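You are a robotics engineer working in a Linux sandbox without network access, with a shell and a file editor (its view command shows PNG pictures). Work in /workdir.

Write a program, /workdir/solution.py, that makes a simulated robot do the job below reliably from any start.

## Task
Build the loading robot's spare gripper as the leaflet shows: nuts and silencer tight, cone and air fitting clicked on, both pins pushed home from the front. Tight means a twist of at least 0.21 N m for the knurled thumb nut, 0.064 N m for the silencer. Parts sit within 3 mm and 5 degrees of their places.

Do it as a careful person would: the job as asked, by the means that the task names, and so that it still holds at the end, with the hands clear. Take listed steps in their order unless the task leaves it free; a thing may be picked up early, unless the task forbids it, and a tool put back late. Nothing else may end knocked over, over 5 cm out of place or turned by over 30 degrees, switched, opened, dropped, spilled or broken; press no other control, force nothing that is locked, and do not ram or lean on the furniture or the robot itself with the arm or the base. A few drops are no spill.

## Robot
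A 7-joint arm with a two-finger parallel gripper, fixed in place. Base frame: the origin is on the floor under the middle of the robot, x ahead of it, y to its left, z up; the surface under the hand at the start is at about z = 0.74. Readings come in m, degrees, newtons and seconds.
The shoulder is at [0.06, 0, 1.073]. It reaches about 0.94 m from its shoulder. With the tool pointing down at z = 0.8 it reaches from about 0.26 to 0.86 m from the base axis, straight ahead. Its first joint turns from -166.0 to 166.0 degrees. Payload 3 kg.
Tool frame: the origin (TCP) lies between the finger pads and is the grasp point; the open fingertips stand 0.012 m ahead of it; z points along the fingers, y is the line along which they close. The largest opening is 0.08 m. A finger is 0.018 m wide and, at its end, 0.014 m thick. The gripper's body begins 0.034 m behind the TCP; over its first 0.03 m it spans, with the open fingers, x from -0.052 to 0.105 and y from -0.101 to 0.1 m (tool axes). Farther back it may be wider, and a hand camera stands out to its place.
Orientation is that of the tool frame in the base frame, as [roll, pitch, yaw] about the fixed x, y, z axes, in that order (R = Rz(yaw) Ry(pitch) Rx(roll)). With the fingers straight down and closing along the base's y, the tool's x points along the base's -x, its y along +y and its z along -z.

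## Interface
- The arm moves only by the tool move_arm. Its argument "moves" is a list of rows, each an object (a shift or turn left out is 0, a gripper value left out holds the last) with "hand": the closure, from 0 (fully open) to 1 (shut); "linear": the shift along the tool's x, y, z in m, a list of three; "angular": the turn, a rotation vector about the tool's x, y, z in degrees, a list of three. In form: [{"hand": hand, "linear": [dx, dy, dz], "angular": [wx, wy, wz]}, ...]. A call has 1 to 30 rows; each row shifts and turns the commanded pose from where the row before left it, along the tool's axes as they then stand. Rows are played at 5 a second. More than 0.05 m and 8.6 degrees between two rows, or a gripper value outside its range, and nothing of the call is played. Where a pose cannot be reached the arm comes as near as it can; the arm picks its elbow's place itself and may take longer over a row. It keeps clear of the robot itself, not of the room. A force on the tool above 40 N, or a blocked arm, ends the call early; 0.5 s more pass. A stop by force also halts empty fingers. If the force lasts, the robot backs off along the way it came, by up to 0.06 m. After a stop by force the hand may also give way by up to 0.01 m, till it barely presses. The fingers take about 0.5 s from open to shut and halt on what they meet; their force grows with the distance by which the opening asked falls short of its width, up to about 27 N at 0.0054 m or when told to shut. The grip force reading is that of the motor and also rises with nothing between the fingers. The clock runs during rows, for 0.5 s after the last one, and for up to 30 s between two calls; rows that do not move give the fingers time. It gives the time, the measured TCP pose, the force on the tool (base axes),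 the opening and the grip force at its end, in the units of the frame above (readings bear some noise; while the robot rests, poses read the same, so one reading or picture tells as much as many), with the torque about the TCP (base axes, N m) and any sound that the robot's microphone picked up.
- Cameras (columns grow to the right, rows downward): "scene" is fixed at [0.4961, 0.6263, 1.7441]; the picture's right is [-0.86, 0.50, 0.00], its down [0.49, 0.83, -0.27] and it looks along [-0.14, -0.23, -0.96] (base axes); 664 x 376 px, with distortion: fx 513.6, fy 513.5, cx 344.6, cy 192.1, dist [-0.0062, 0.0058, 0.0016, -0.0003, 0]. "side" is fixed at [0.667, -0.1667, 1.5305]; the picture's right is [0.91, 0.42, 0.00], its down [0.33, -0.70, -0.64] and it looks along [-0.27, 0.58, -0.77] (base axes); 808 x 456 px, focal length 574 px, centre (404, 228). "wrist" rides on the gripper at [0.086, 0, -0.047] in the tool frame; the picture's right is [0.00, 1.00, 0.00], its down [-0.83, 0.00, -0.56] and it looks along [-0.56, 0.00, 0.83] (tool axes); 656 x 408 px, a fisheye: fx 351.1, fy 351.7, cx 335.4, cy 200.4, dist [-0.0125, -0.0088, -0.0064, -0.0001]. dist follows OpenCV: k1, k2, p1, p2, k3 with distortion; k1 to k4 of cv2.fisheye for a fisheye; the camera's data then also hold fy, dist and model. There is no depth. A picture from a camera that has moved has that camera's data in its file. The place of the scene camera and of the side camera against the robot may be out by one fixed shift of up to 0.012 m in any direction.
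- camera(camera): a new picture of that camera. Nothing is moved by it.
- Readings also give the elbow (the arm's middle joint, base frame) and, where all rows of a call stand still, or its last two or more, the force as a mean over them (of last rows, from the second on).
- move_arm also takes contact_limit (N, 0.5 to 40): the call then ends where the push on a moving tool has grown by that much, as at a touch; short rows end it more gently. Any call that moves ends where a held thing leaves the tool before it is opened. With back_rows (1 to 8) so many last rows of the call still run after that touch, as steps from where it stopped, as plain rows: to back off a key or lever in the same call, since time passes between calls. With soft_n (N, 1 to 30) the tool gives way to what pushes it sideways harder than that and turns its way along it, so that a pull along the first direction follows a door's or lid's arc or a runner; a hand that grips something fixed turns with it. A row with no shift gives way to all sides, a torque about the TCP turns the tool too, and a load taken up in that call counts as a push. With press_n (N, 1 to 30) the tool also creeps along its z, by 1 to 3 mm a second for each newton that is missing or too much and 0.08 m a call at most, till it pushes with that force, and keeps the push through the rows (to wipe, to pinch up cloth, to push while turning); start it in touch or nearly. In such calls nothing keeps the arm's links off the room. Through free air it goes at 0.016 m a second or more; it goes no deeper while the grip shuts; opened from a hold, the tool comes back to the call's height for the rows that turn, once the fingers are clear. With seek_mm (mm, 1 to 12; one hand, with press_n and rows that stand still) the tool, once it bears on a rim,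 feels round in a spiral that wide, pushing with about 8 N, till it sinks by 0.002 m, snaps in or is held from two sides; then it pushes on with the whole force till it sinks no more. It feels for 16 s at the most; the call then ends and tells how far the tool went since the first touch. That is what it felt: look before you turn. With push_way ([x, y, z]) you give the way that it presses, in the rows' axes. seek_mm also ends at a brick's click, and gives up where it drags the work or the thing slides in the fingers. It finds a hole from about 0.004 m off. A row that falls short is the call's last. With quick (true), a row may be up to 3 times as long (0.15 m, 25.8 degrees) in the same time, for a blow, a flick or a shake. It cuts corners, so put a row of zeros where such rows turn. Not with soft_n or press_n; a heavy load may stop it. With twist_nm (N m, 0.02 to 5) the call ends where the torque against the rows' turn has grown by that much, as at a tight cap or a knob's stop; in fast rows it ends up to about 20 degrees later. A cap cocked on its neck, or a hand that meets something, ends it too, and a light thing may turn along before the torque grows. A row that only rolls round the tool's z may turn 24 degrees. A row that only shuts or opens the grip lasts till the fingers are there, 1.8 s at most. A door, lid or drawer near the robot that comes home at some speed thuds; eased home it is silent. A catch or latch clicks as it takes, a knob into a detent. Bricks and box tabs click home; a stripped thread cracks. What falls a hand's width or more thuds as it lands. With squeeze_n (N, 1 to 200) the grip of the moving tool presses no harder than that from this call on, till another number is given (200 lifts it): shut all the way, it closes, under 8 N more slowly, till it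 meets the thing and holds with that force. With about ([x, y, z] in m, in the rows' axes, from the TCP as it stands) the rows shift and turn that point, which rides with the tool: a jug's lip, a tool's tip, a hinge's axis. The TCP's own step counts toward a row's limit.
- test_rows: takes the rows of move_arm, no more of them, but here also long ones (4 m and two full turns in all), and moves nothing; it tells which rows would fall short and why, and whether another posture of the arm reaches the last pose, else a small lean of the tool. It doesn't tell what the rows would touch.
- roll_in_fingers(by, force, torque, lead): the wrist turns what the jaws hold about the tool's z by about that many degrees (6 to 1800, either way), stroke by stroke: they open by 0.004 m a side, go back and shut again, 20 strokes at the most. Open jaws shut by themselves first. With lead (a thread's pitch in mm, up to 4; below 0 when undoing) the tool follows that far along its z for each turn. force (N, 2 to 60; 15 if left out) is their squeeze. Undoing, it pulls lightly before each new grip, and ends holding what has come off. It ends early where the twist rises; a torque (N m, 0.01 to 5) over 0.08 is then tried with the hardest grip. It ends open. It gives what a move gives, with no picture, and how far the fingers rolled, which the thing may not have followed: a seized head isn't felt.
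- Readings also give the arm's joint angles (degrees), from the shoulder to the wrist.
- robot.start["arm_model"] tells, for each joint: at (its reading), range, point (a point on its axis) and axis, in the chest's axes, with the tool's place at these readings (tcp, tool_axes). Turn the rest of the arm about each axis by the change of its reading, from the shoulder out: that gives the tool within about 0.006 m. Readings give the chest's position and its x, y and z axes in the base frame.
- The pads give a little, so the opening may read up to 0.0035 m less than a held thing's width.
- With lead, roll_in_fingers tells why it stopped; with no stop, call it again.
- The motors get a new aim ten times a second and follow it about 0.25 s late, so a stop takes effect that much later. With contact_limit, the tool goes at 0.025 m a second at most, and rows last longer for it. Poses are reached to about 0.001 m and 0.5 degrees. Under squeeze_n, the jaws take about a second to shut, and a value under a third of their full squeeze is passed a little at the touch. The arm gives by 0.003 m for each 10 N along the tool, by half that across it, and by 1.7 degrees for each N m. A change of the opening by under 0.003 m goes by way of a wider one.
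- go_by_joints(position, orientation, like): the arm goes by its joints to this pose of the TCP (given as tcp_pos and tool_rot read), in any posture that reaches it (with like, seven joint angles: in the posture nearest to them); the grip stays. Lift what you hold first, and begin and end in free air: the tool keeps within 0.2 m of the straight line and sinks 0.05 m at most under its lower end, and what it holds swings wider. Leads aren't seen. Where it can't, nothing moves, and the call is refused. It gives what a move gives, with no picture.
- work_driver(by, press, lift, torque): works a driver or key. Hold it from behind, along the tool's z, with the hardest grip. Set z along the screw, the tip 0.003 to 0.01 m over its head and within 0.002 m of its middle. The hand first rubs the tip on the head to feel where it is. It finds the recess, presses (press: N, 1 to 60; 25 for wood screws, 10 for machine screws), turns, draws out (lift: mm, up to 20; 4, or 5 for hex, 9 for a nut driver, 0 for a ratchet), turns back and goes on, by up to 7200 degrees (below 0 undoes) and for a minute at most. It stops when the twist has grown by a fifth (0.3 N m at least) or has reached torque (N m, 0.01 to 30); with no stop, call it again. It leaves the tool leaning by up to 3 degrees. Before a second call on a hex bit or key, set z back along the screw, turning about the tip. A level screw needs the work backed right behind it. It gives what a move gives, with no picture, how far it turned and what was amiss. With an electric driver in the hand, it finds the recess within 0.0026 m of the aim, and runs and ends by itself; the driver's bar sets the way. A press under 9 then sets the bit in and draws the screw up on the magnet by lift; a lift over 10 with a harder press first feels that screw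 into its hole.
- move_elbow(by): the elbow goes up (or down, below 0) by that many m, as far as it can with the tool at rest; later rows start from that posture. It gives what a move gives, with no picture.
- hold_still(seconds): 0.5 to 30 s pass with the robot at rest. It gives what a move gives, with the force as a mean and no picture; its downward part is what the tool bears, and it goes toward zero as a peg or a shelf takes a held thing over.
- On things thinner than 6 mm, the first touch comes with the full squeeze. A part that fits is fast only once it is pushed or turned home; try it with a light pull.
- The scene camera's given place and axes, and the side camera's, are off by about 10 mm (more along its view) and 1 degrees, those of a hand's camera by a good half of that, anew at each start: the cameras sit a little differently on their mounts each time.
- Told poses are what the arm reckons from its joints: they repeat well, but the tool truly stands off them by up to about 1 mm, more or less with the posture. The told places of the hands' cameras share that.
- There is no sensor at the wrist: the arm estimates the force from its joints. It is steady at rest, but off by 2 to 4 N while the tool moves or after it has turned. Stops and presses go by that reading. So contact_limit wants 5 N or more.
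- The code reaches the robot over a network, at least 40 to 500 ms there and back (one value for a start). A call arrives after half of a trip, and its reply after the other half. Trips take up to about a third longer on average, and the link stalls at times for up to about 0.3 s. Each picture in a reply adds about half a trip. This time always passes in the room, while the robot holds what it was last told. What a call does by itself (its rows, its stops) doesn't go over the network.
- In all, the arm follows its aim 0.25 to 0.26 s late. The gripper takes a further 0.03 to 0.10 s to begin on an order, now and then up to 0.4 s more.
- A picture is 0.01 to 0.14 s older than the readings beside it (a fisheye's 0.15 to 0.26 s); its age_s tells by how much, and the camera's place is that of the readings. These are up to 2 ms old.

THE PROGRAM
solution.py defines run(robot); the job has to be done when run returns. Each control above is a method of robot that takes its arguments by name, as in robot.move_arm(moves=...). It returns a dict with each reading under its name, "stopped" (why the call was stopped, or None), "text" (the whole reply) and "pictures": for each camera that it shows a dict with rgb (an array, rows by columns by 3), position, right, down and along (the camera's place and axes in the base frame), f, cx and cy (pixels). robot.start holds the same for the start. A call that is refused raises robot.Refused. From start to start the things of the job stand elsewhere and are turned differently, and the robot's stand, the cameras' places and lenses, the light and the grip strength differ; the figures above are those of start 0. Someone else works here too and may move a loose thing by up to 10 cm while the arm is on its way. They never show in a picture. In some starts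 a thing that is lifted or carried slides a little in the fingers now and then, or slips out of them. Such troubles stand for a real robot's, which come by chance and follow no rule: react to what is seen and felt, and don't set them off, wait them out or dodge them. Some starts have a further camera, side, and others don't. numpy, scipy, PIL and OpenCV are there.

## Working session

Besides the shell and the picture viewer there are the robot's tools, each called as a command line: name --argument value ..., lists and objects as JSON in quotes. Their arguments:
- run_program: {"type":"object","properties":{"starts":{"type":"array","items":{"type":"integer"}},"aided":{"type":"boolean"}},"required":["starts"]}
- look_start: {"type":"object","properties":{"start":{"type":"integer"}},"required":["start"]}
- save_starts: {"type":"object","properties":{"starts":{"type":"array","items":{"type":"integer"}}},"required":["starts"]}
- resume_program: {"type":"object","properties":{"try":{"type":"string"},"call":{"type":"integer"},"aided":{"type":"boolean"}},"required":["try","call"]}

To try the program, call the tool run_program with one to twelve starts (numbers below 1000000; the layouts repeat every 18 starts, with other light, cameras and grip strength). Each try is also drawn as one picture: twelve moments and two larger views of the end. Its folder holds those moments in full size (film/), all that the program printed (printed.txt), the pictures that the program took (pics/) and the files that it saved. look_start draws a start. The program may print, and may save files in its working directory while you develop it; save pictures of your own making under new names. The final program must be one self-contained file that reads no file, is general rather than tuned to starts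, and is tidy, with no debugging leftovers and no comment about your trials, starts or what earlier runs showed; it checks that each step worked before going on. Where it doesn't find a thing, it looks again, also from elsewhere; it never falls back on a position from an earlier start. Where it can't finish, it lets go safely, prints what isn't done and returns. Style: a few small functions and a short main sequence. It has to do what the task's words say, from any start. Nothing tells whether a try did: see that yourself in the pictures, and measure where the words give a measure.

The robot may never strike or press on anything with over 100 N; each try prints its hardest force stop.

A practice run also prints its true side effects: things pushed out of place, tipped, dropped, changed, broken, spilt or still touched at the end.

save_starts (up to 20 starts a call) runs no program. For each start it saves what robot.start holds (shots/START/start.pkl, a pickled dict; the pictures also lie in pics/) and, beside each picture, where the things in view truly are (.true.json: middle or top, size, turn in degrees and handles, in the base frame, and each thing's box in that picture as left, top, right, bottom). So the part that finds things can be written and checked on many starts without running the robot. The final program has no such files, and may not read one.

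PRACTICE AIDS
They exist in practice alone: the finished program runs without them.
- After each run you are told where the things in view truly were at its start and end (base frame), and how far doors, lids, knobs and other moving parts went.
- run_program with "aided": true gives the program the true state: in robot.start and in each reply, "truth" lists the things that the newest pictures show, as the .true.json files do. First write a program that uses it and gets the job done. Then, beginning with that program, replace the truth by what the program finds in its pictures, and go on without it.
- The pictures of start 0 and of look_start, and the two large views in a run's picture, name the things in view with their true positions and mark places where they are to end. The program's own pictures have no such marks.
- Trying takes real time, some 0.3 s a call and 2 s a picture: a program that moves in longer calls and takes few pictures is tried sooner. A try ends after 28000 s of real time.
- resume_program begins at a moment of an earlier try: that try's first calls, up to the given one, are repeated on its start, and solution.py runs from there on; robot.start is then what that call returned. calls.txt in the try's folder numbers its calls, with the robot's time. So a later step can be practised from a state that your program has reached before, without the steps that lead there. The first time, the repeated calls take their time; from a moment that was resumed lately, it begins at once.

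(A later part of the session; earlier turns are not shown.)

View /tmp/m.png

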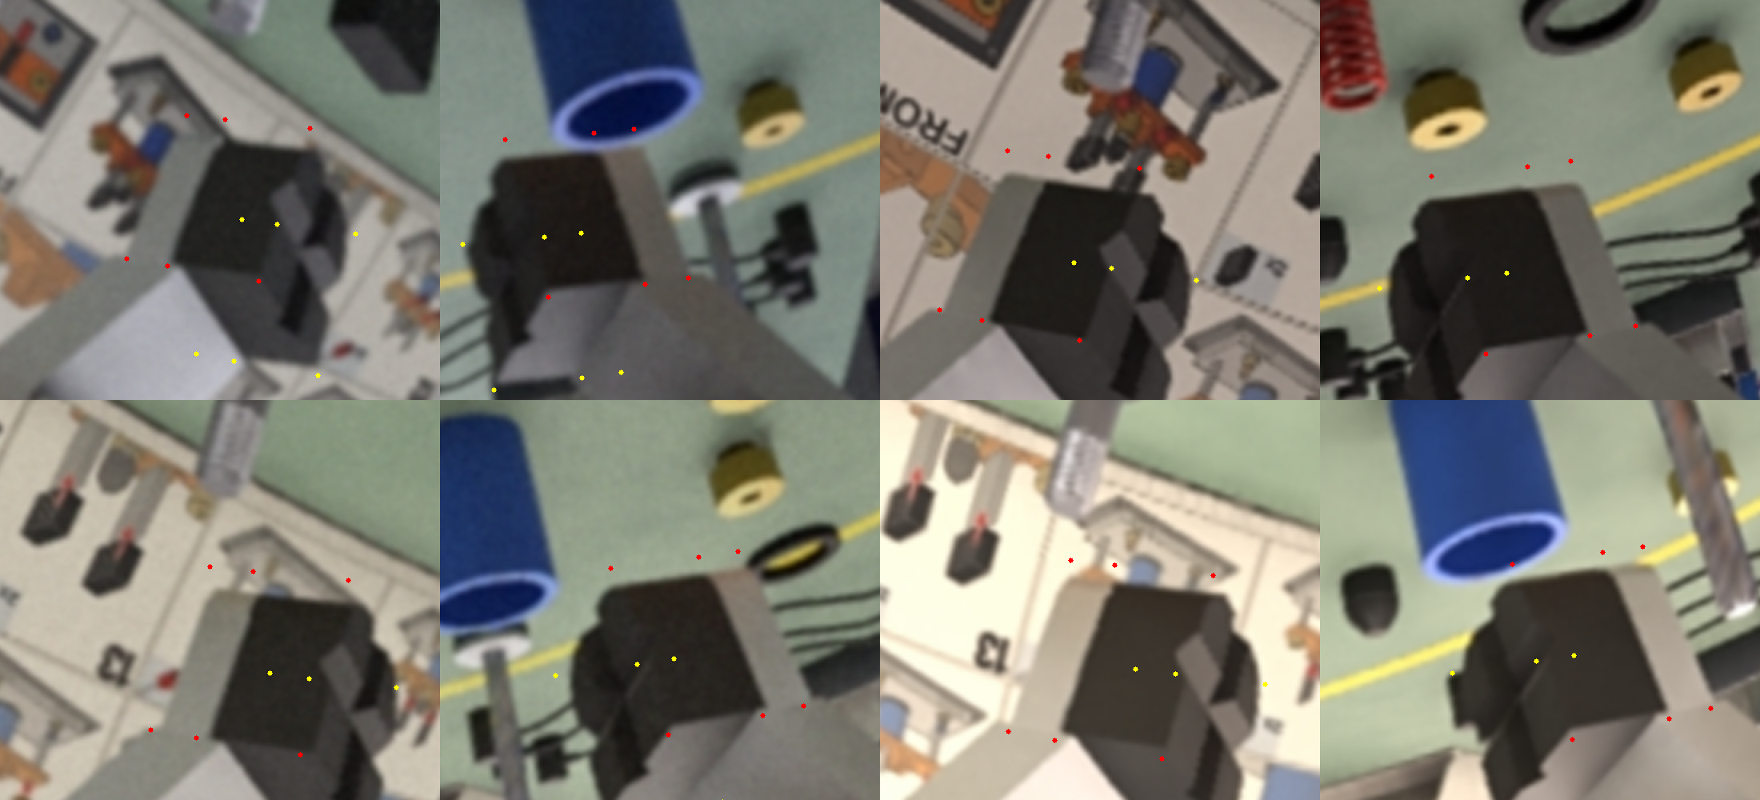

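```bash
cd /workdir; ls; ls src dev runs; wc -l src/*.py dev/*.py
```

```text
dev
pics
runs
shots
solution.py
src
start0
dev:
build.sh
cal0.npy
cam.py
core0.py
e1.py
e2.py
e3.py
e4.py
e5.py
e6.py
e7.py
e8.py
e9.py
lay.py
leaf.py
leaf0.png
leaf1.png
leaf2.png
lib0.py
m1.png
m2.png
meas1.py
meas2.py
mont.py
rec.py
show.sh
tools.py
tri.py

runs:
002_start0
003_start0
004_start0
005_start0
005_start12
005_start14
005_start3
005_start6
005_start7
006_start0
006_start1
006_start17
007_start11
007_start5
008_start1
008_start17
009_start5
010_start5

src:
a_geom.py
b_parts.py
c_view.py
d_arm.py
e_base.py
h_plan.py
  152 src/a_geom.py
   53 src/b_parts.py
   98 src/c_view.py
  111 src/d_arm.py
   98 src/e_base.py
  100 src/h_plan.py
   11 dev/cam.py
   72 dev/core0.py
   12 dev/e1.py
   40 dev/e2.py
   40 dev/e3.py
   10 dev/e4.py
  101 dev/e5.py
    9 dev/e6.py
   97 dev/e7.py
   46 dev/e8.py
   20 dev/e9.py
   18 dev/lay.py
   16 dev/leaf.py
   45 dev/lib0.py
   19 dev/meas1.py
   66 dev/meas2.py
   13 dev/mont.py
   20 dev/rec.py
   18 dev/tools.py
   30 dev/tri.py
 1315 total
```

```bash
cd /workdir; cat src/a_geom.py src/b_parts.py src/c_view.py
```

```text
"""Builds the spare gripper as its leaflet shows. Lengths are in mm and angles in degrees."""
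import itertools

import cv2
import numpy as np
from scipy.optimize import least_squares
from scipy.spatial import ConvexHull
from scipy.spatial.transform import Rotation

X, Y, Z = np.eye(3)


class Trouble(Exception):
    """A step that did not work."""


# ---------------------------------------------------------------- poses

def shift(x=0.0, y=0.0, z=0.0):
    T = np.eye(4)
    T[:3, 3] = x, y, z
    return T


def turn(x=0.0, y=0.0, z=0.0):
    T = np.eye(4)
    T[:3, :3] = Rotation.from_rotvec([x, y, z], degrees=True).as_matrix()
    return T


def frame(axes, origin):
    T = shift(*origin)
    T[:3, :3] = axes
    return T


def nudge(v):
    """The pose given by three shifts and a rotation vector."""
    return shift(*v[:3]) @ turn(*v[3:6])


def gap(A, B):
    """The shifts and rotation vector that lead from A to B, in A's axes."""
    T = np.linalg.inv(A) @ B
    return np.r_[T[:3, 3], Rotation.from_matrix(T[:3, :3]).as_rotvec(degrees=True)]


def carry(T, points):
    return np.asarray(points, float) @ T[:3, :3].T + T[:3, 3]


def unit(v):
    return v / np.maximum(np.linalg.norm(v, axis=-1, keepdims=True), 1e-9)


def heading(v):
    return np.degrees(np.arctan2(v[1], v[0]))


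def wrap(angle, period=360.0):
    return (angle + period / 2) % period - period / 2


inv = np.linalg.inv
norm = np.linalg.norm


# ---------------------------------------------------------------- shapes

class Solid:
    """A convex body of one colour, with points along its edges."""

    def __init__(self, colour, corners):
        self.colour, self.corners = colour, np.asarray(corners, float)
        hull = ConvexHull(self.corners)
        self.planes = np.unique(hull.equations.round(5), axis=0)
        normal, rows = hull.equations[:, :3], []
        for f, k in itertools.product(range(len(normal)), range(3)):
            g = hull.neighbors[f, k]
            if g > f and normal[f] @ normal[g] < 0.9999:
                a, b = self.corners[np.delete(hull.simplices[f], k)]
                n = max(1, round(norm(b - a) / 2.5))
                rows += [np.r_[a + (b - a) * (i + 0.5) / n, unit(b - a), normal[f], normal[g]] for i in range(n)]
        self.edges = np.reshape(rows, (-1, 4, 3))
        self.faces = self.corners[hull.simplices]

    def skin(self, cell=3.0):
        """Points all over the surface."""
        points = []
        for a, b, c in self.faces:
            u, v = np.meshgrid(*[np.linspace(0, 1, int(norm(p - a) / cell) + 2) for p in (b, c)])
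            points.append(a + np.outer(u[u + v <= 1], b - a) + np.outer(v[u + v <= 1], c - a))
        points = np.vstack(points)
        return points[np.unique((points / cell).round(), axis=0, return_index=True)[1]]

    def distance(self, points):
        return (points @ self.planes[:, :3].T + self.planes[:, 3]).max(-1)

    def hides(self, points, eye):
        """Which of the points this body hides from the eye."""
        outside = points @ self.planes[:, :3].T + self.planes[:, 3] + 0.05
        rate = (eye - points) @ self.planes[:, :3].T
        t = -outside / np.where(abs(rate) < 1e-9, 1e-9, rate)
        return np.where(rate < 0, t, 0).max(1) < np.where(rate >= 0, t, 1).min(1)


def circle(radius, z=0.0, n=32):
    a = np.arange(n) * 2 * np.pi / n
    return np.c_[radius * np.cos(a), radius * np.sin(a), np.full(n, z)]


def lathe(colour, *profile, at=np.eye(4)):
    """A turned body from (radius, height) pairs."""
    return Solid(colour, carry(at, np.vstack([circle(r, z) for r, z in profile])))


def block(colour, xs, ys, zs):
    return Solid(colour, list(itertools.product(xs, ys, zs)))


def rim(radius, at):
    """Edge points of a circle on a flat face, such as the mouth of a hole."""
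    out = circle(1.0, n=int(np.clip(radius * 3, 16, 48)))
    up = np.tile(at[:3, 2], (len(out), 1))
    return np.stack([carry(at, out * radius), np.cross(up, out @ at[:3, :3].T), up, np.zeros_like(up)], 1)


class Shape:
    """A part, as convex bodies and the rims of its holes."""

    def __init__(self, solids, rims=()):
        self.solids = solids
        self.edges = np.concatenate([s.edges for s in solids] + list(rims))
        self.colours = np.array([s.colour for s in solids for _ in s.edges] + ['' for r in rims for _ in r])
        self.corners = np.vstack([s.corners for s in solids])
        self.skin = np.vstack([s.skin() for s in solids])
        self.middle = (self.corners.min(0) + self.corners.max(0)) / 2

    def hides(self, points, eye):
        return np.any([s.hides(points, eye) for s in self.solids], axis=0)

    def seen_from(self, eye):
        """The edge points that the eye sees: which they are, and whether each lies on the outline."""
        point, _, a, b = self.edges.transpose(1, 0, 2)
        sight = unit(eye - point)
        fa, fb = (a * sight).sum(1), (b * sight).sum(1)
        flat = self.colours == ''
        outline = ((fa > 0) != (fb > 0)) & ~flat
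        crease = (fa > 0.25) & (flat | (fb > 0.25) & ((a * b).sum(1) < 0.5))
        index = np.flatnonzero(outline | crease)
        index = index[~self.hides(point[index], eye)]
        return index, outline[index]


# ---------------------------------------------------------------- the kit
# A part's z points up as it is built in. The base's origin is under its boss, on its top face; its front is -y.

def chamfered(colour, x, y, z0, z1, cut):
    return Solid(colour, [(sx * (x - c), sy * (y - c), z) for sx in (-1, 1) for sy in (-1, 1)
                          for c, z in ((0, z0), (0, z1 - cut), (cut, z1))])


SIDES = (-1, 1)
BENCH = -32.0
PORT_X, PORT_Y, STUD_X, POCKET_X = 60.0, -54.0, 80.0, 31.0
ALONG_Y = turn(x=-90)

BASE = Shape(
    [block('grey', (-96, 96), (-72, 36), (-22, 0)), block('grey', (-113.5, 113.5), (-79.5, 48.5), (BENCH, -22)),
     lathe('grey', (18.4, 0), (18.4, 14.5), (15.5, 17.5))]
    + [lathe('grey', (7, 0), (7, 67), at=shift(s * STUD_X)) for s in SIDES]
    + [lathe('grey', (3.9, 67), (3.9, 88.8), (2.5, 90.3), at=shift(s * STUD_X)) for s in SIDES],
    [rim(r, shift(s * PORT_X, PORT_Y)) for s in SIDES for r in (4.3, 9.1, 12.0)])

SHAPES = {
    'fitting': Shape([lathe('brass', (3, 0), (3.9, 1.5), (3.9, 8.8)), lathe('brass', (7.9, 8.8), (7.9, 15.2)),
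                      lathe('black', (7.4, 15.2), (7.4, 31.2)), lathe('blue', (8.5, 31.2), (8.5, 35.6))],
                     [rim(2.8, shift(z=35.6))]),
    'silencer': Shape([lathe('brass', (3, 0), (3.9, 1.5), (3.9, 8.8)), lathe('brass', (8.5, 8.8), (8.5, 20.8)),
                       lathe('bronze', (7.4, 20.8), (6, 37), (4, 39))]),
    'collar': Shape([lathe('black', (25.3, 0), (25.3, 8))], [rim(19, shift(z=8)), rim(19, turn(x=180))]),
    'barrel': Shape([lathe('blue', (23.4, 0), (23.4, 58))], [rim(19, shift(z=58)), rim(19, turn(x=180))]),
    'piston': Shape([lathe('grey', (18.4, 0), (18.4, 14)), lathe('grey', (5.7, 14), (5.7, 110), (3.7, 112))]),
    'spring': Shape([lathe('red', (10.2, 0.8), (10.2, 31.2))]),
    'head': Shape([block('orange', (-96.2, 96.2), (-22, 22), (0, 13.7))]
                  + [block('orange', (s * 18.5, s * 43.6), (-22, 22), (13.7, 36)) for s in SIDES],
                  [rim(9.4, shift(z=13.7))] + [rim(4.7, shift(s * STUD_X, 0, 13.7)) for s in SIDES]
                  + [rim(3.6, shift(s * POCKET_X, t * 22, 25) @ turn(x=-90 * t)) for s in SIDES for t in SIDES]),
    'nut': Shape([lathe('brass', (9, 0), (9, 7.2)), lathe('brass', (14.4, 7.2), (14.4, 20.6))],
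                 [rim(4.3, shift(z=20.6)), rim(4.3, turn(x=180))]),
    'bush': Shape([lathe('brass', (8.8, 0), (8.8, 12)), lathe('brass', (12.3, 12), (12.3, 37.4))],
                  [rim(6, shift(z=37.4)), rim(6, turn(x=180))]),
    'cone': Shape([lathe('black', (12.5, 0), (12.5, 17.2), (5.2, 27.6))]),
    'jaw': Shape([block('grey', (-5.9, 5.9), (-11.5, 11.5), (0.5, 21)), chamfered('grey', 4, 15.8, 21, 85.2, 2)],
                 [rim(3.5, shift(0, t * 11.5, 10.8) @ turn(x=-90 * t)) for t in SIDES]),
    'pin': Shape([lathe('red', (7.7, 0), (7.7, 26.5)), lathe('grey', (2.9, 26.5), (2.9, 69.5), (1, 74.4))]),
    'pad': Shape([block('black', (-8.4, 8.4), (-20.4, 20.4), (0, 33.8))]),
    'stand': Shape([block('cream', (-105, 105), (-32, 32), (0, 4))]
                   + [block('cream', (x - 12, x + 12), (-18, 18), (4, 20)) for x in (-80, -20)]
                   + [lathe('cream', (10.5, 4), (10.5, 15.8), at=shift(x)) for x in (35, 85)]),
    'rack': Shape([block('cream', (-56, 56), (-40, 40), (0, 5))]
                  + [block('cream', (s * 22, s * 38), ys, (5, z)) for s in SIDES
                     for ys, z in (((-30, -18), 8), ((20, 28), 12))]),
}
FLAT_SIDED = ('head', 'jaw', 'pad')


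# ---------------------------------------------------------------- pictures

def sample(image, pixels, how=cv2.INTER_LINEAR):
    flat = np.asarray(pixels, np.float32).reshape(-1, 2)
    rows = np.vstack([flat, np.zeros((1000 - len(flat) % 1000, 2), np.float32)]).reshape(-1, 1000, 2)
    values = cv2.remap(image, rows, None, how, borderMode=cv2.BORDER_CONSTANT)
    return values.reshape((-1,) + image.shape[2:])[:len(flat)].reshape(pixels.shape[:-1] + image.shape[2:])


class View:
    """A picture of the wrist camera. Its true pose is the told one times the mount's error."""

    def __init__(self, picture, opening, mount):
        axes = Rotation.from_matrix(np.c_[picture['right'], picture['down'], picture['along']]).as_matrix()
        self.told = frame(axes, np.array(picture['position']) * 1000)
        self.pose = self.told @ mount
        self.focal = np.array([picture['f'], picture['fy']])
        self.centre = np.array([picture['cx'], picture['cy']])
        self.bend = np.r_[picture['dist'][::-1], 1]
        self.rgb = cv2.GaussianBlur(picture['rgb'].astype(np.float32), (0, 0), 0.6)
        grey = self.rgb.mean(2, keepdims=True)
        self.tone = grey + 2 * (self.rgb - grey)
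        self.free = self.beside_fingers(opening, CAMERA @ mount)

    def beside_fingers(self, opening, camera):
        """A mask of the pixels that show the room."""
        free = np.zeros(self.rgb.shape[:2], np.uint8)
        free[3:-3, 3:-3] = 1
        rows, columns = np.indices(free.shape)
        free[np.hypot(columns - self.centre[0], rows - self.centre[1]) > 0.96 * self.focal[0]] = 0
        for finger in finger_corners(opening, 1.0):
            cv2.fillConvexPoly(free, cv2.convexHull(self.pixels(carry(inv(camera), finger)).astype(np.int32)), 0)
        return free

    def pixels(self, points):
        """Where points given in the camera's frame show."""
        r = np.hypot(points[..., 0], points[..., 1])
        angle = np.minimum(np.arctan2(r, points[..., 2]), 1.35)
        bent = angle * np.polyval(self.bend, angle * angle) / np.maximum(r, 1e-9)
        return self.centre + self.focal * points[..., :2] * bent[..., None]

    def project(self, points):
        return self.pixels(carry(inv(self.pose), points))

    def shows(self, pixels):
        return sample(self.free, pixels, cv2.INTER_NEAREST) > 0

    def outline(self, shape, T):
        """Edge points of a shape posed at T in the camera's frame: index, on the outline, pixel, outward normal."""
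        index, outer = shape.seen_from(inv(T)[:3, 3])
        point, tangent, a, b = shape.edges[index].transpose(1, 0, 2)
        at = self.pixels(carry(T, point))
        along = unit(self.pixels(carry(T, point + 0.1 * tangent)) - at)
        normal = np.c_[-along[:, 1], along[:, 0]]
        outward = self.pixels(carry(T, point + 0.1 * (a + b))) - at
        return index, outer, at, normal * np.where((normal * outward).sum(1) < 0, -1, 1)[:, None]

    def edges_near(self, shape, T, reach):
        """The picture's edges within reach of a shape's: index, pixel, normal and weight of each."""
        index, _, at, normal = self.outline(shape, T)
        steps = np.arange(-reach - 1, reach + 1.01, 0.5)
        line = at[:, None] + steps[:, None] * normal[:, None]
        keep = self.shows(line).all(1)
        index, at, normal = index[keep], at[keep], normal[keep]
        profile = sample(self.tone, line[keep], cv2.INTER_CUBIC)
        slope = norm(profile[:, 2:] - profile[:, :-2], axis=2)
        before, here, after, steps = slope[:, :-2], slope[:, 1:-1], slope[:, 2:], steps[2:-2]
        peak = (here >= before) & (here > after)
        best = np.arange(len(at)), (np.sqrt(here) * peak * np.exp(-0.85 * (steps / reach) ** 2)).argmax(1)
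        bulge = np.minimum(before[best] - 2 * here[best] + after[best], -1e-6)
        offset = steps[best[1]] + np.clip(0.25 * (before[best] - after[best]) / bulge, -0.5, 0.5)
        return index, at + offset[:, None] * normal, normal, np.clip((here[best] - 4) / 20, 0, 1) * peak[best]


def fit(place, spread, reaches=(5, 3, 2, 1.5, 1.5)):
    """Lays shapes on the pictures' edges. place(x) lists (view, shape, pose in the camera's frame).

    x starts at zero and is expected within spread. Returns x and the share of edge points that agree.
    """
    x, prior = np.zeros(len(spread)), 1 / np.square(spread)
    for reach in reaches:
        found = [view.edges_near(shape, T, reach) for view, shape, T in place(x)]
        clear = np.concatenate([edge[3] for edge in found])

        def misses(x):
            return np.concatenate([((view.pixels(carry(T, shape.edges[i, 0])) - at) * normal).sum(1)
                                   for (view, shape, T), (i, at, normal, _) in zip(place(x), found)])

        miss = misses(x)
        J = np.array([(misses(x + 0.01 * e) - miss) / 0.01 for e in np.eye(len(x))]).T
        step = np.zeros(len(x))
        for _ in range(6):
            weight = clear / (1 + ((miss + J @ step) / (0.3 * reach)) ** 2)
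            step = -np.linalg.solve(J.T * weight @ J + np.diag(prior), J.T @ (weight * miss) + prior * x)
        x = x + step
    return x, np.sum((abs(miss + J @ step) < 0.9) & (clear > 0.15)) / max(len(miss), 12)
```

```bash
cd /workdir; cat src/d_arm.py src/e_base.py src/h_plan.py
```

```text
# ---------------------------------------------------------------- the arm

DOWN = turn(y=180)
CAMERA = shift(85.85, 0, -47.35) @ turn(y=-34.2) @ turn(z=90)
SHOULDER = np.array([60.0, 0.0, 1073.0])
FULL_OPENING = 80.0


def finger_corners(opening, margin=0.0):
    """The corners of the convex pieces of both fingers, in the tool's frame."""
    sections = ((12, 9, 0, 11), (-12, 9, 0, 15), (-36, 11, 2, 27))
    return [np.array([(sx * (x + margin), side * (opening / 2 + y), z + margin) for z, x, inner, outer in piece
                      for sx in SIDES for y in (inner - margin, outer + margin)])
            for side in SIDES for piece in (sections[:2], sections[1:])]


def hand_at(point, yaw, tilt=0.0):
    """The tool at a point, fingers down, its camera facing yaw; tilt swings the fingers that way."""
    return shift(*point) @ turn(z=yaw) @ turn(y=-tilt) @ DOWN


def looking_at(point, distance, yaw, tilt=0.0):
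    T = hand_at(point, yaw, tilt)
    return shift(*(point - carry(T @ CAMERA, [0, 0, distance]))) @ T


def raised(T, z):
    return shift(z=max(z - T[2, 3], 0)) @ T


def wrist_roll(T):
    """How far the hand is turned from the middle of the last joint's range."""
    _, _, z, w = Rotation.from_matrix((T @ DOWN)[:3, :3]).as_quat()
    return wrap(np.degrees(2 * np.arctan2(z, w)) - heading(T[:3, 3] - SHOULDER) - 45)


def between(A, B, step, swing):
    """Poses on the straight way from A to B, turning the way round that the wrist allows."""
    ends = []
    for T in (A, B):
        yaw = wrist_roll(T) + heading(T[:3, 3] - SHOULDER) + 45
        ends.append(np.r_[T[:3, 3], yaw, gap(turn(z=yaw), T @ DOWN)[3:]])
    way = ends[1] - ends[0]
    n = max(1, int(np.ceil(max(norm(way[:3]) / step, norm(way[3:]) / swing))))
    return [shift(*v[:3]) @ turn(z=v[3]) @ turn(*v[4:]) @ DOWN for v in ends[0] + np.outer(np.arange(1, n + 1) / n, way)]


def rows_through(start, targets, step=48.0, swing=8.2):
    poses = [start]
    for target in targets:
        poses += between(poses[-1], target, step, swing)
    gaps = [gap(A, B) for A, B in zip(poses, poses[1:])]
    return [{'linear': (g[:3] / 1000).tolist(), 'angular': g[3:].tolist()} for g in gaps]


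class Arm:
    """Moves the tool by absolute poses and keeps the latest readings."""

    def __init__(self, robot):
        self.robot, self.mount = robot, np.eye(4)
        self.read(robot.start)
        self.aim = self.pose

    def read(self, reply):
        self.reply = reply
        self.pose = frame(Rotation.from_euler('xyz', reply['tool_rot'], degrees=True).as_matrix(),
                          np.array(reply['tcp_pos']) * 1000)
        self.opening = reply['gripper_width'] * 1000
        self.force = np.array(reply.get('mean force', reply['wrist_force']))
        return reply

    def move(self, *targets, step=48.0, rest=0, **options):
        """Goes through the targets; False if something ended the move early."""
        rows = rows_through(self.aim, targets, step) + [{}] * rest
        self.aim = targets[-1] if targets else self.aim
        for first in range(0, len(rows), 30):
            stopped = self.read(self.robot.move_arm(moves=rows[first:first + 30], **options))['stopped']
            if stopped:
                break
        short = abs(gap(self.pose, self.aim)).max() > 4
        if stopped or short or 'press_n' in options:
            self.aim = self.pose
        return not (stopped or short)

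    def settle(self, target):
        """Takes out what the last move left of the way to the target."""
        for _ in range(3):
            off = target[:3, 3] - self.pose[:3, 3]
            if abs(off).max() < 0.65 and abs(gap(self.pose, target)[3:]).max() < 0.45:
                break
            self.aim = self.pose
            if not self.move(target, rest=1, contact_limit=7):
                break

    def travel(self, target, height, rest=1):
        """Up to the height, across and down to the target."""
        way = [raised(self.aim, height), raised(target, height), target]
        return self.move(*[T for T, last in zip(way, [self.aim] + way) if not np.allclose(T, last)], rest=rest)

    def reaches(self, start, *targets):
        rows = rows_through(self.aim, (start,) + targets, 400.0, 45.0)
        return 'would fall short' not in self.robot.test_rows(moves=rows[:30])

    def grip(self, opening, squeeze=None):
        options = {} if squeeze is None else {'squeeze_n': squeeze}
        self.read(self.robot.move_arm(moves=[{'hand': float(np.clip(1 - opening / FULL_OPENING, 0, 1))}], **options))

    def look(self):
        return View(self.robot.camera(camera='wrist')['pictures']['wrist'], self.opening, self.mount)


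# ---------------------------------------------------------------- finding the base and the camera's mount

BENCH_GUESS = 740.0


def grid(T, xs, ys, cell):
    """The points of a rectangle in T's xy plane, as rows by columns."""
    x, y = np.meshgrid(np.arange(*xs, cell), np.arange(*ys, cell))
    return carry(T, np.dstack([x, y, 0 * x]))


def ports_in(view):
    """The middles of the blue and the yellow ring round the base's two ports, or None."""
    points = grid(shift(*view.pose[:2, 3], BENCH_GUESS - BENCH), (-350, 350), (-350, 350), 1.0)
    pixels = view.project(points)
    rgb = sample(view.rgb, pixels) + 20
    blueness = (rgb[..., 2] - rgb[..., :2].mean(2)) / rgb.mean(2) * view.shows(pixels)
    r = np.hypot(*np.mgrid[-18:19, -18:19])
    bands = [(abs(r - middle) < 1.5).astype(np.float32) for middle in (10.5, 6.5, 15)]
    ring, inside, outside = [cv2.filter2D(blueness.astype(np.float32), -1, band / band.sum()) for band in bands]
    peaks = []
    for score in (ring - np.maximum(inside, outside), np.minimum(inside, outside) - ring):
        top = (score == cv2.dilate(score, np.ones((15, 15)))) & (score > 0.09)
        peaks.append(list(zip(score[top], outside[top], points[top])))
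    pairs = [(a * b, p, q) for (a, by_p, p), (b, by_q, q) in itertools.product(*peaks)
             if abs(norm(p - q) - 2 * PORT_X) < 15 and abs(by_p - by_q) < 0.2 and abs(by_p + by_q) < 0.6]
    return np.array(max(pairs, key=lambda pair: pair[0])[1:]) if pairs else None


def base_at(ports):
    return shift(*ports.mean(0)) @ turn(z=heading(ports[1] - ports[0])) @ shift(y=-PORT_Y)


def search_base(arm):
    """Sweeps over the bench, beginning where the scene camera looks, till the ports show."""
    scene = arm.robot.start['pictures']['scene']
    eye, along = np.array(scene['position']) * 1000, np.array(scene['along'])
    first = heading(eye + along * (BENCH_GUESS - eye[2]) / along[2] - SHOULDER)
    for radius, offset in itertools.product((470, 380, 580), (0, -30, 30, -60, 60, -90, 90)):
        azimuth = float(np.clip(first + offset, -130, 130))
        arm.travel(hand_at(carry(shift(SHOULDER[0]) @ turn(z=azimuth), [radius, 0, 1050]), azimuth, -15), 1050)
        ports = ports_in(arm.look())
        if ports is not None and (ports.mean(0) - SHOULDER) @ base_at(ports)[:3, 1] > 0:
            return base_at(ports)
    raise Trouble('the base is not to be seen')


def calibrate(views, base):
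    """The base's pose and the camera's error on its mount, from pictures of the base."""
    seen = [(view, ports_in(view)) for view in views]
    seen = [(view, view.project(ports)) for view, ports in seen
            if ports is not None and norm(base_at(ports)[:3, 3] - base[:3, 3]) < 30]
    if len(seen) < 4:
        raise Trouble('the base shows in too few pictures')
    spread = np.r_[10, 10, 10, 0.15, 0.15, 3, 8, 8, 12, 1, 1, 1]
    ports = [(s * PORT_X, PORT_Y, 0) for s in SIDES]

    def place(x):
        return [(view, BASE, inv(view.told @ nudge(x[6:])) @ base @ nudge(x[:6])) for view, _ in seen]

    def misses(x):
        return np.r_[np.ravel([view.pixels(carry(T, ports)) - at for (view, _, T), (_, at) in zip(place(x), seen)]),
                     x / spread]

    rough = least_squares(misses, np.zeros(12), loss='soft_l1').x
    fine, share = fit(lambda x: place(rough + x), spread * [1, 1, 1, 0.2, 0.2, 1, 1, 1, 1, 1, 1, 1], (3, 2, 1.5, 1.5))
    if share < 0.4:
        raise Trouble('the base does not look as it should')
    return base @ nudge((rough + fine)[:6]), nudge((rough + fine)[6:])


def circle_base(arm, base):
    """Pictures of the base from several sides and distances."""
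    middle, facing = carry(base, [0, -35, 0]), heading(base[:3, 3] - SHOULDER)
    views = []
    for distance, yaw, tilt in ((225, -80, -10), (235, -30, 15), (200, 0, -28), (235, 40, 12), (225, 100, -10)):
        arm.travel(looking_at(middle, distance, facing + yaw, tilt), base[2, 3] + 125)
        views.append(arm.look())
    return views


def overlook(base, x, y, tilt):
    """A pose for a picture of the bench from over a point in the base's frame, or as near to it as is in reach."""
    out = carry(base, [x, y, 0]) - SHOULDER
    radius, azimuth = np.clip(np.hypot(*out[:2]), 240, 560), heading(out)
    spot = carry(shift(SHOULDER[0]) @ turn(z=azimuth), [radius, 0, base[2, 3] + 275])
    return looking_at(spot, 0, azimuth, tilt)


def sweep(arm, base):
    spots = [(x, 30, -12) for x in (-400, -200, 0, 200, 400)] + [(x, -170, -22) for x in (340, 110, -110, -340)]
    views = []
    for spot in spots:
        arm.travel(overlook(base, *spot), base[2, 3] + 200)
        views.append(arm.look())
    return views


# ---------------------------------------------------------------- choosing a grip

FINGER = Solid('', [(sx * x, y, z) for sx in SIDES for z, x, ys in ((12, 9.5, (0, 14)), (-34, 11, (0, 27))) for y in ys])
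BODY = [Solid('', [(sx * x, sy * 102, z) for sx in SIDES for sy in SIDES for z, x in ((-34, 19), (-108, 32))]),
        block('', (-53, -20), (-17, 17), (-84, -45)),
        Solid('', [(x, sy * 14, z) for sy in SIDES for x, z in ((74, -62), (96, -48), (110, -70), (88, -84))]),
        Solid('', [(x, sy * 6, z) for sy in SIDES for x, z in ((20, -93), (20, -104), (80, -68), (84, -79))]),
        lathe('', (46, -108), (92, -112), (92, -150), (60, -165), (60, -280))]

# Where the pads may close on a part (in its frame) and how wide it is there along its x and y.
GRIPS = {
    'fitting': ([(0, 0, 25)], 17, 17),
    'silencer': ([(0, 0, 25)], 17, 17),
    'collar': ([(0, 0, 14.5)], 50.6, 50.6),
    'barrel': ([(0, 0, 46)], 46.8, 46.8),
    'piston': ([(0, 0, 99)], 11.4, 11.4),
    'spring': ([(0, 0, 30)], 20.4, 20.4),
    'head': ([(s * POCKET_X, 0, 33) for s in SIDES], None, 44),
    'nut': ([(0, 0, 19)], 28.8, 28.8),
    'bush': ([(0, 0, 34)], 24.6, 24.6),
    'cone': ([(0, 0, 14)], 25, 25),
    'jaw': ([(0, 0, 76)], 8, 31.6),
    'pin': ([(0, 0, 10)], 15.4, 15.4),
    'pad': ([(0, 0, 27)], 16.8, 40.8),
}
SLACK = 12.0


def lean(T):
    """How far the fingers point away from straight down."""
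    return np.degrees(np.arccos(np.clip(-T[2, 2], -1, 1)))


def hand_corners(opening):
    fingers = [FINGER.corners * [1, s, 1] + [0, s * opening / 2, 0] for s in SIDES]
    return np.vstack(fingers), np.vstack([solid.corners for solid in BODY])


def crowding(T, opening, obstacles, floor):
    """A cost that grows as the hand at T comes near to things; infinite where it would touch them."""
    points = carry(inv(T), obstacles)
    points = points[(points[:, 2] < 20) & (abs(points[:, :2]) < 135).all(1)]
    finger = np.c_[points[:, 0], abs(points[:, 1]) - opening / 2, points[:, 2]]
    finger = finger[(finger[:, 2] < 12.2) & (abs(finger[:, :2]) < 45).all(1)]
    by_fingers = FINGER.distance(finger).min(initial=30)
    by_body = min(solid.distance(points[points[:, 2] < -15]).min(initial=40) for solid in BODY)
    by_body = min(by_body, carry(T, hand_corners(opening)[1])[:, 2].min() - floor)
    if by_fingers < 1 or by_body < 2:
        return np.inf
    return 6 * np.exp(-by_fingers / 3) + 10 * np.exp(-by_body / 7)


def strain(T):
    """A cost for poses near the ends of the arm's range."""
    wrist = carry(T, [0, 0, -210]) - SHOULDER
    if abs(wrist_roll(T)) > 152 or lean(T) > 80:
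        return np.inf
    return (lean(T) / 35) ** 2 + ((wrist_roll(T) + 35) / 170) ** 2 + max(norm(wrist) - 720, 0) / 25


def near(points, T, radius=260):
    return points[norm(points[:, :2] - T[:2, 3], axis=1) < radius]


def grips(thing, floor):
    """The hand's poses that can close on a thing, each with the thing's width there."""
    spots, width_x, width_y = GRIPS[thing.kind]
    for spot, yaw, tilt in itertools.product(spots, range(0, 360, 90 if thing.kind in FLAT_SIDED else 15),
                                             range(-120, 121, 10)):
        T = thing.pose @ hand_at(spot, yaw, tilt)
        width = width_x if yaw % 180 == 90 else width_y
        if width and lean(T) < 62 and abs(T[2, 1]) < 0.2:
            least = max(floor + 2.5 - carry(T, hand_corners(width)[0])[:, 2].min(), 0)
            for lift in np.arange(least, 8.1, 2):
                yield shift(z=lift) @ T, width, lift


def seats_like(kind, seat):
    """The poses that a part may end in: it fits the same when turned about its axis."""
    return [seat @ turn(z=angle) for angle in range(0, 360, 180 if kind in FLAT_SIDED else 15)]


def drawn_back(kind, seat, by):
    """A part's pose so far back along the way that it goes in."""
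    return seat @ shift(z=-by if kind == 'pin' else by)


def placings(kind, held, width, seat, depth, obstacles, floor):
    """(cost, pose of the part) for each way to put in a part that sits at held in the hand, best first."""
    found = []
    for end in seats_like(kind, seat):
        cost = strain(end @ inv(held))
        for by in (0, depth / 2, depth + 10):
            if np.isfinite(cost):
                cost += crowding(drawn_back(kind, end, by) @ inv(held), width + 6, obstacles, floor) / 2
        if np.isfinite(cost):
            found.append((cost, end))
    return sorted(found, key=lambda option: option[0])
```

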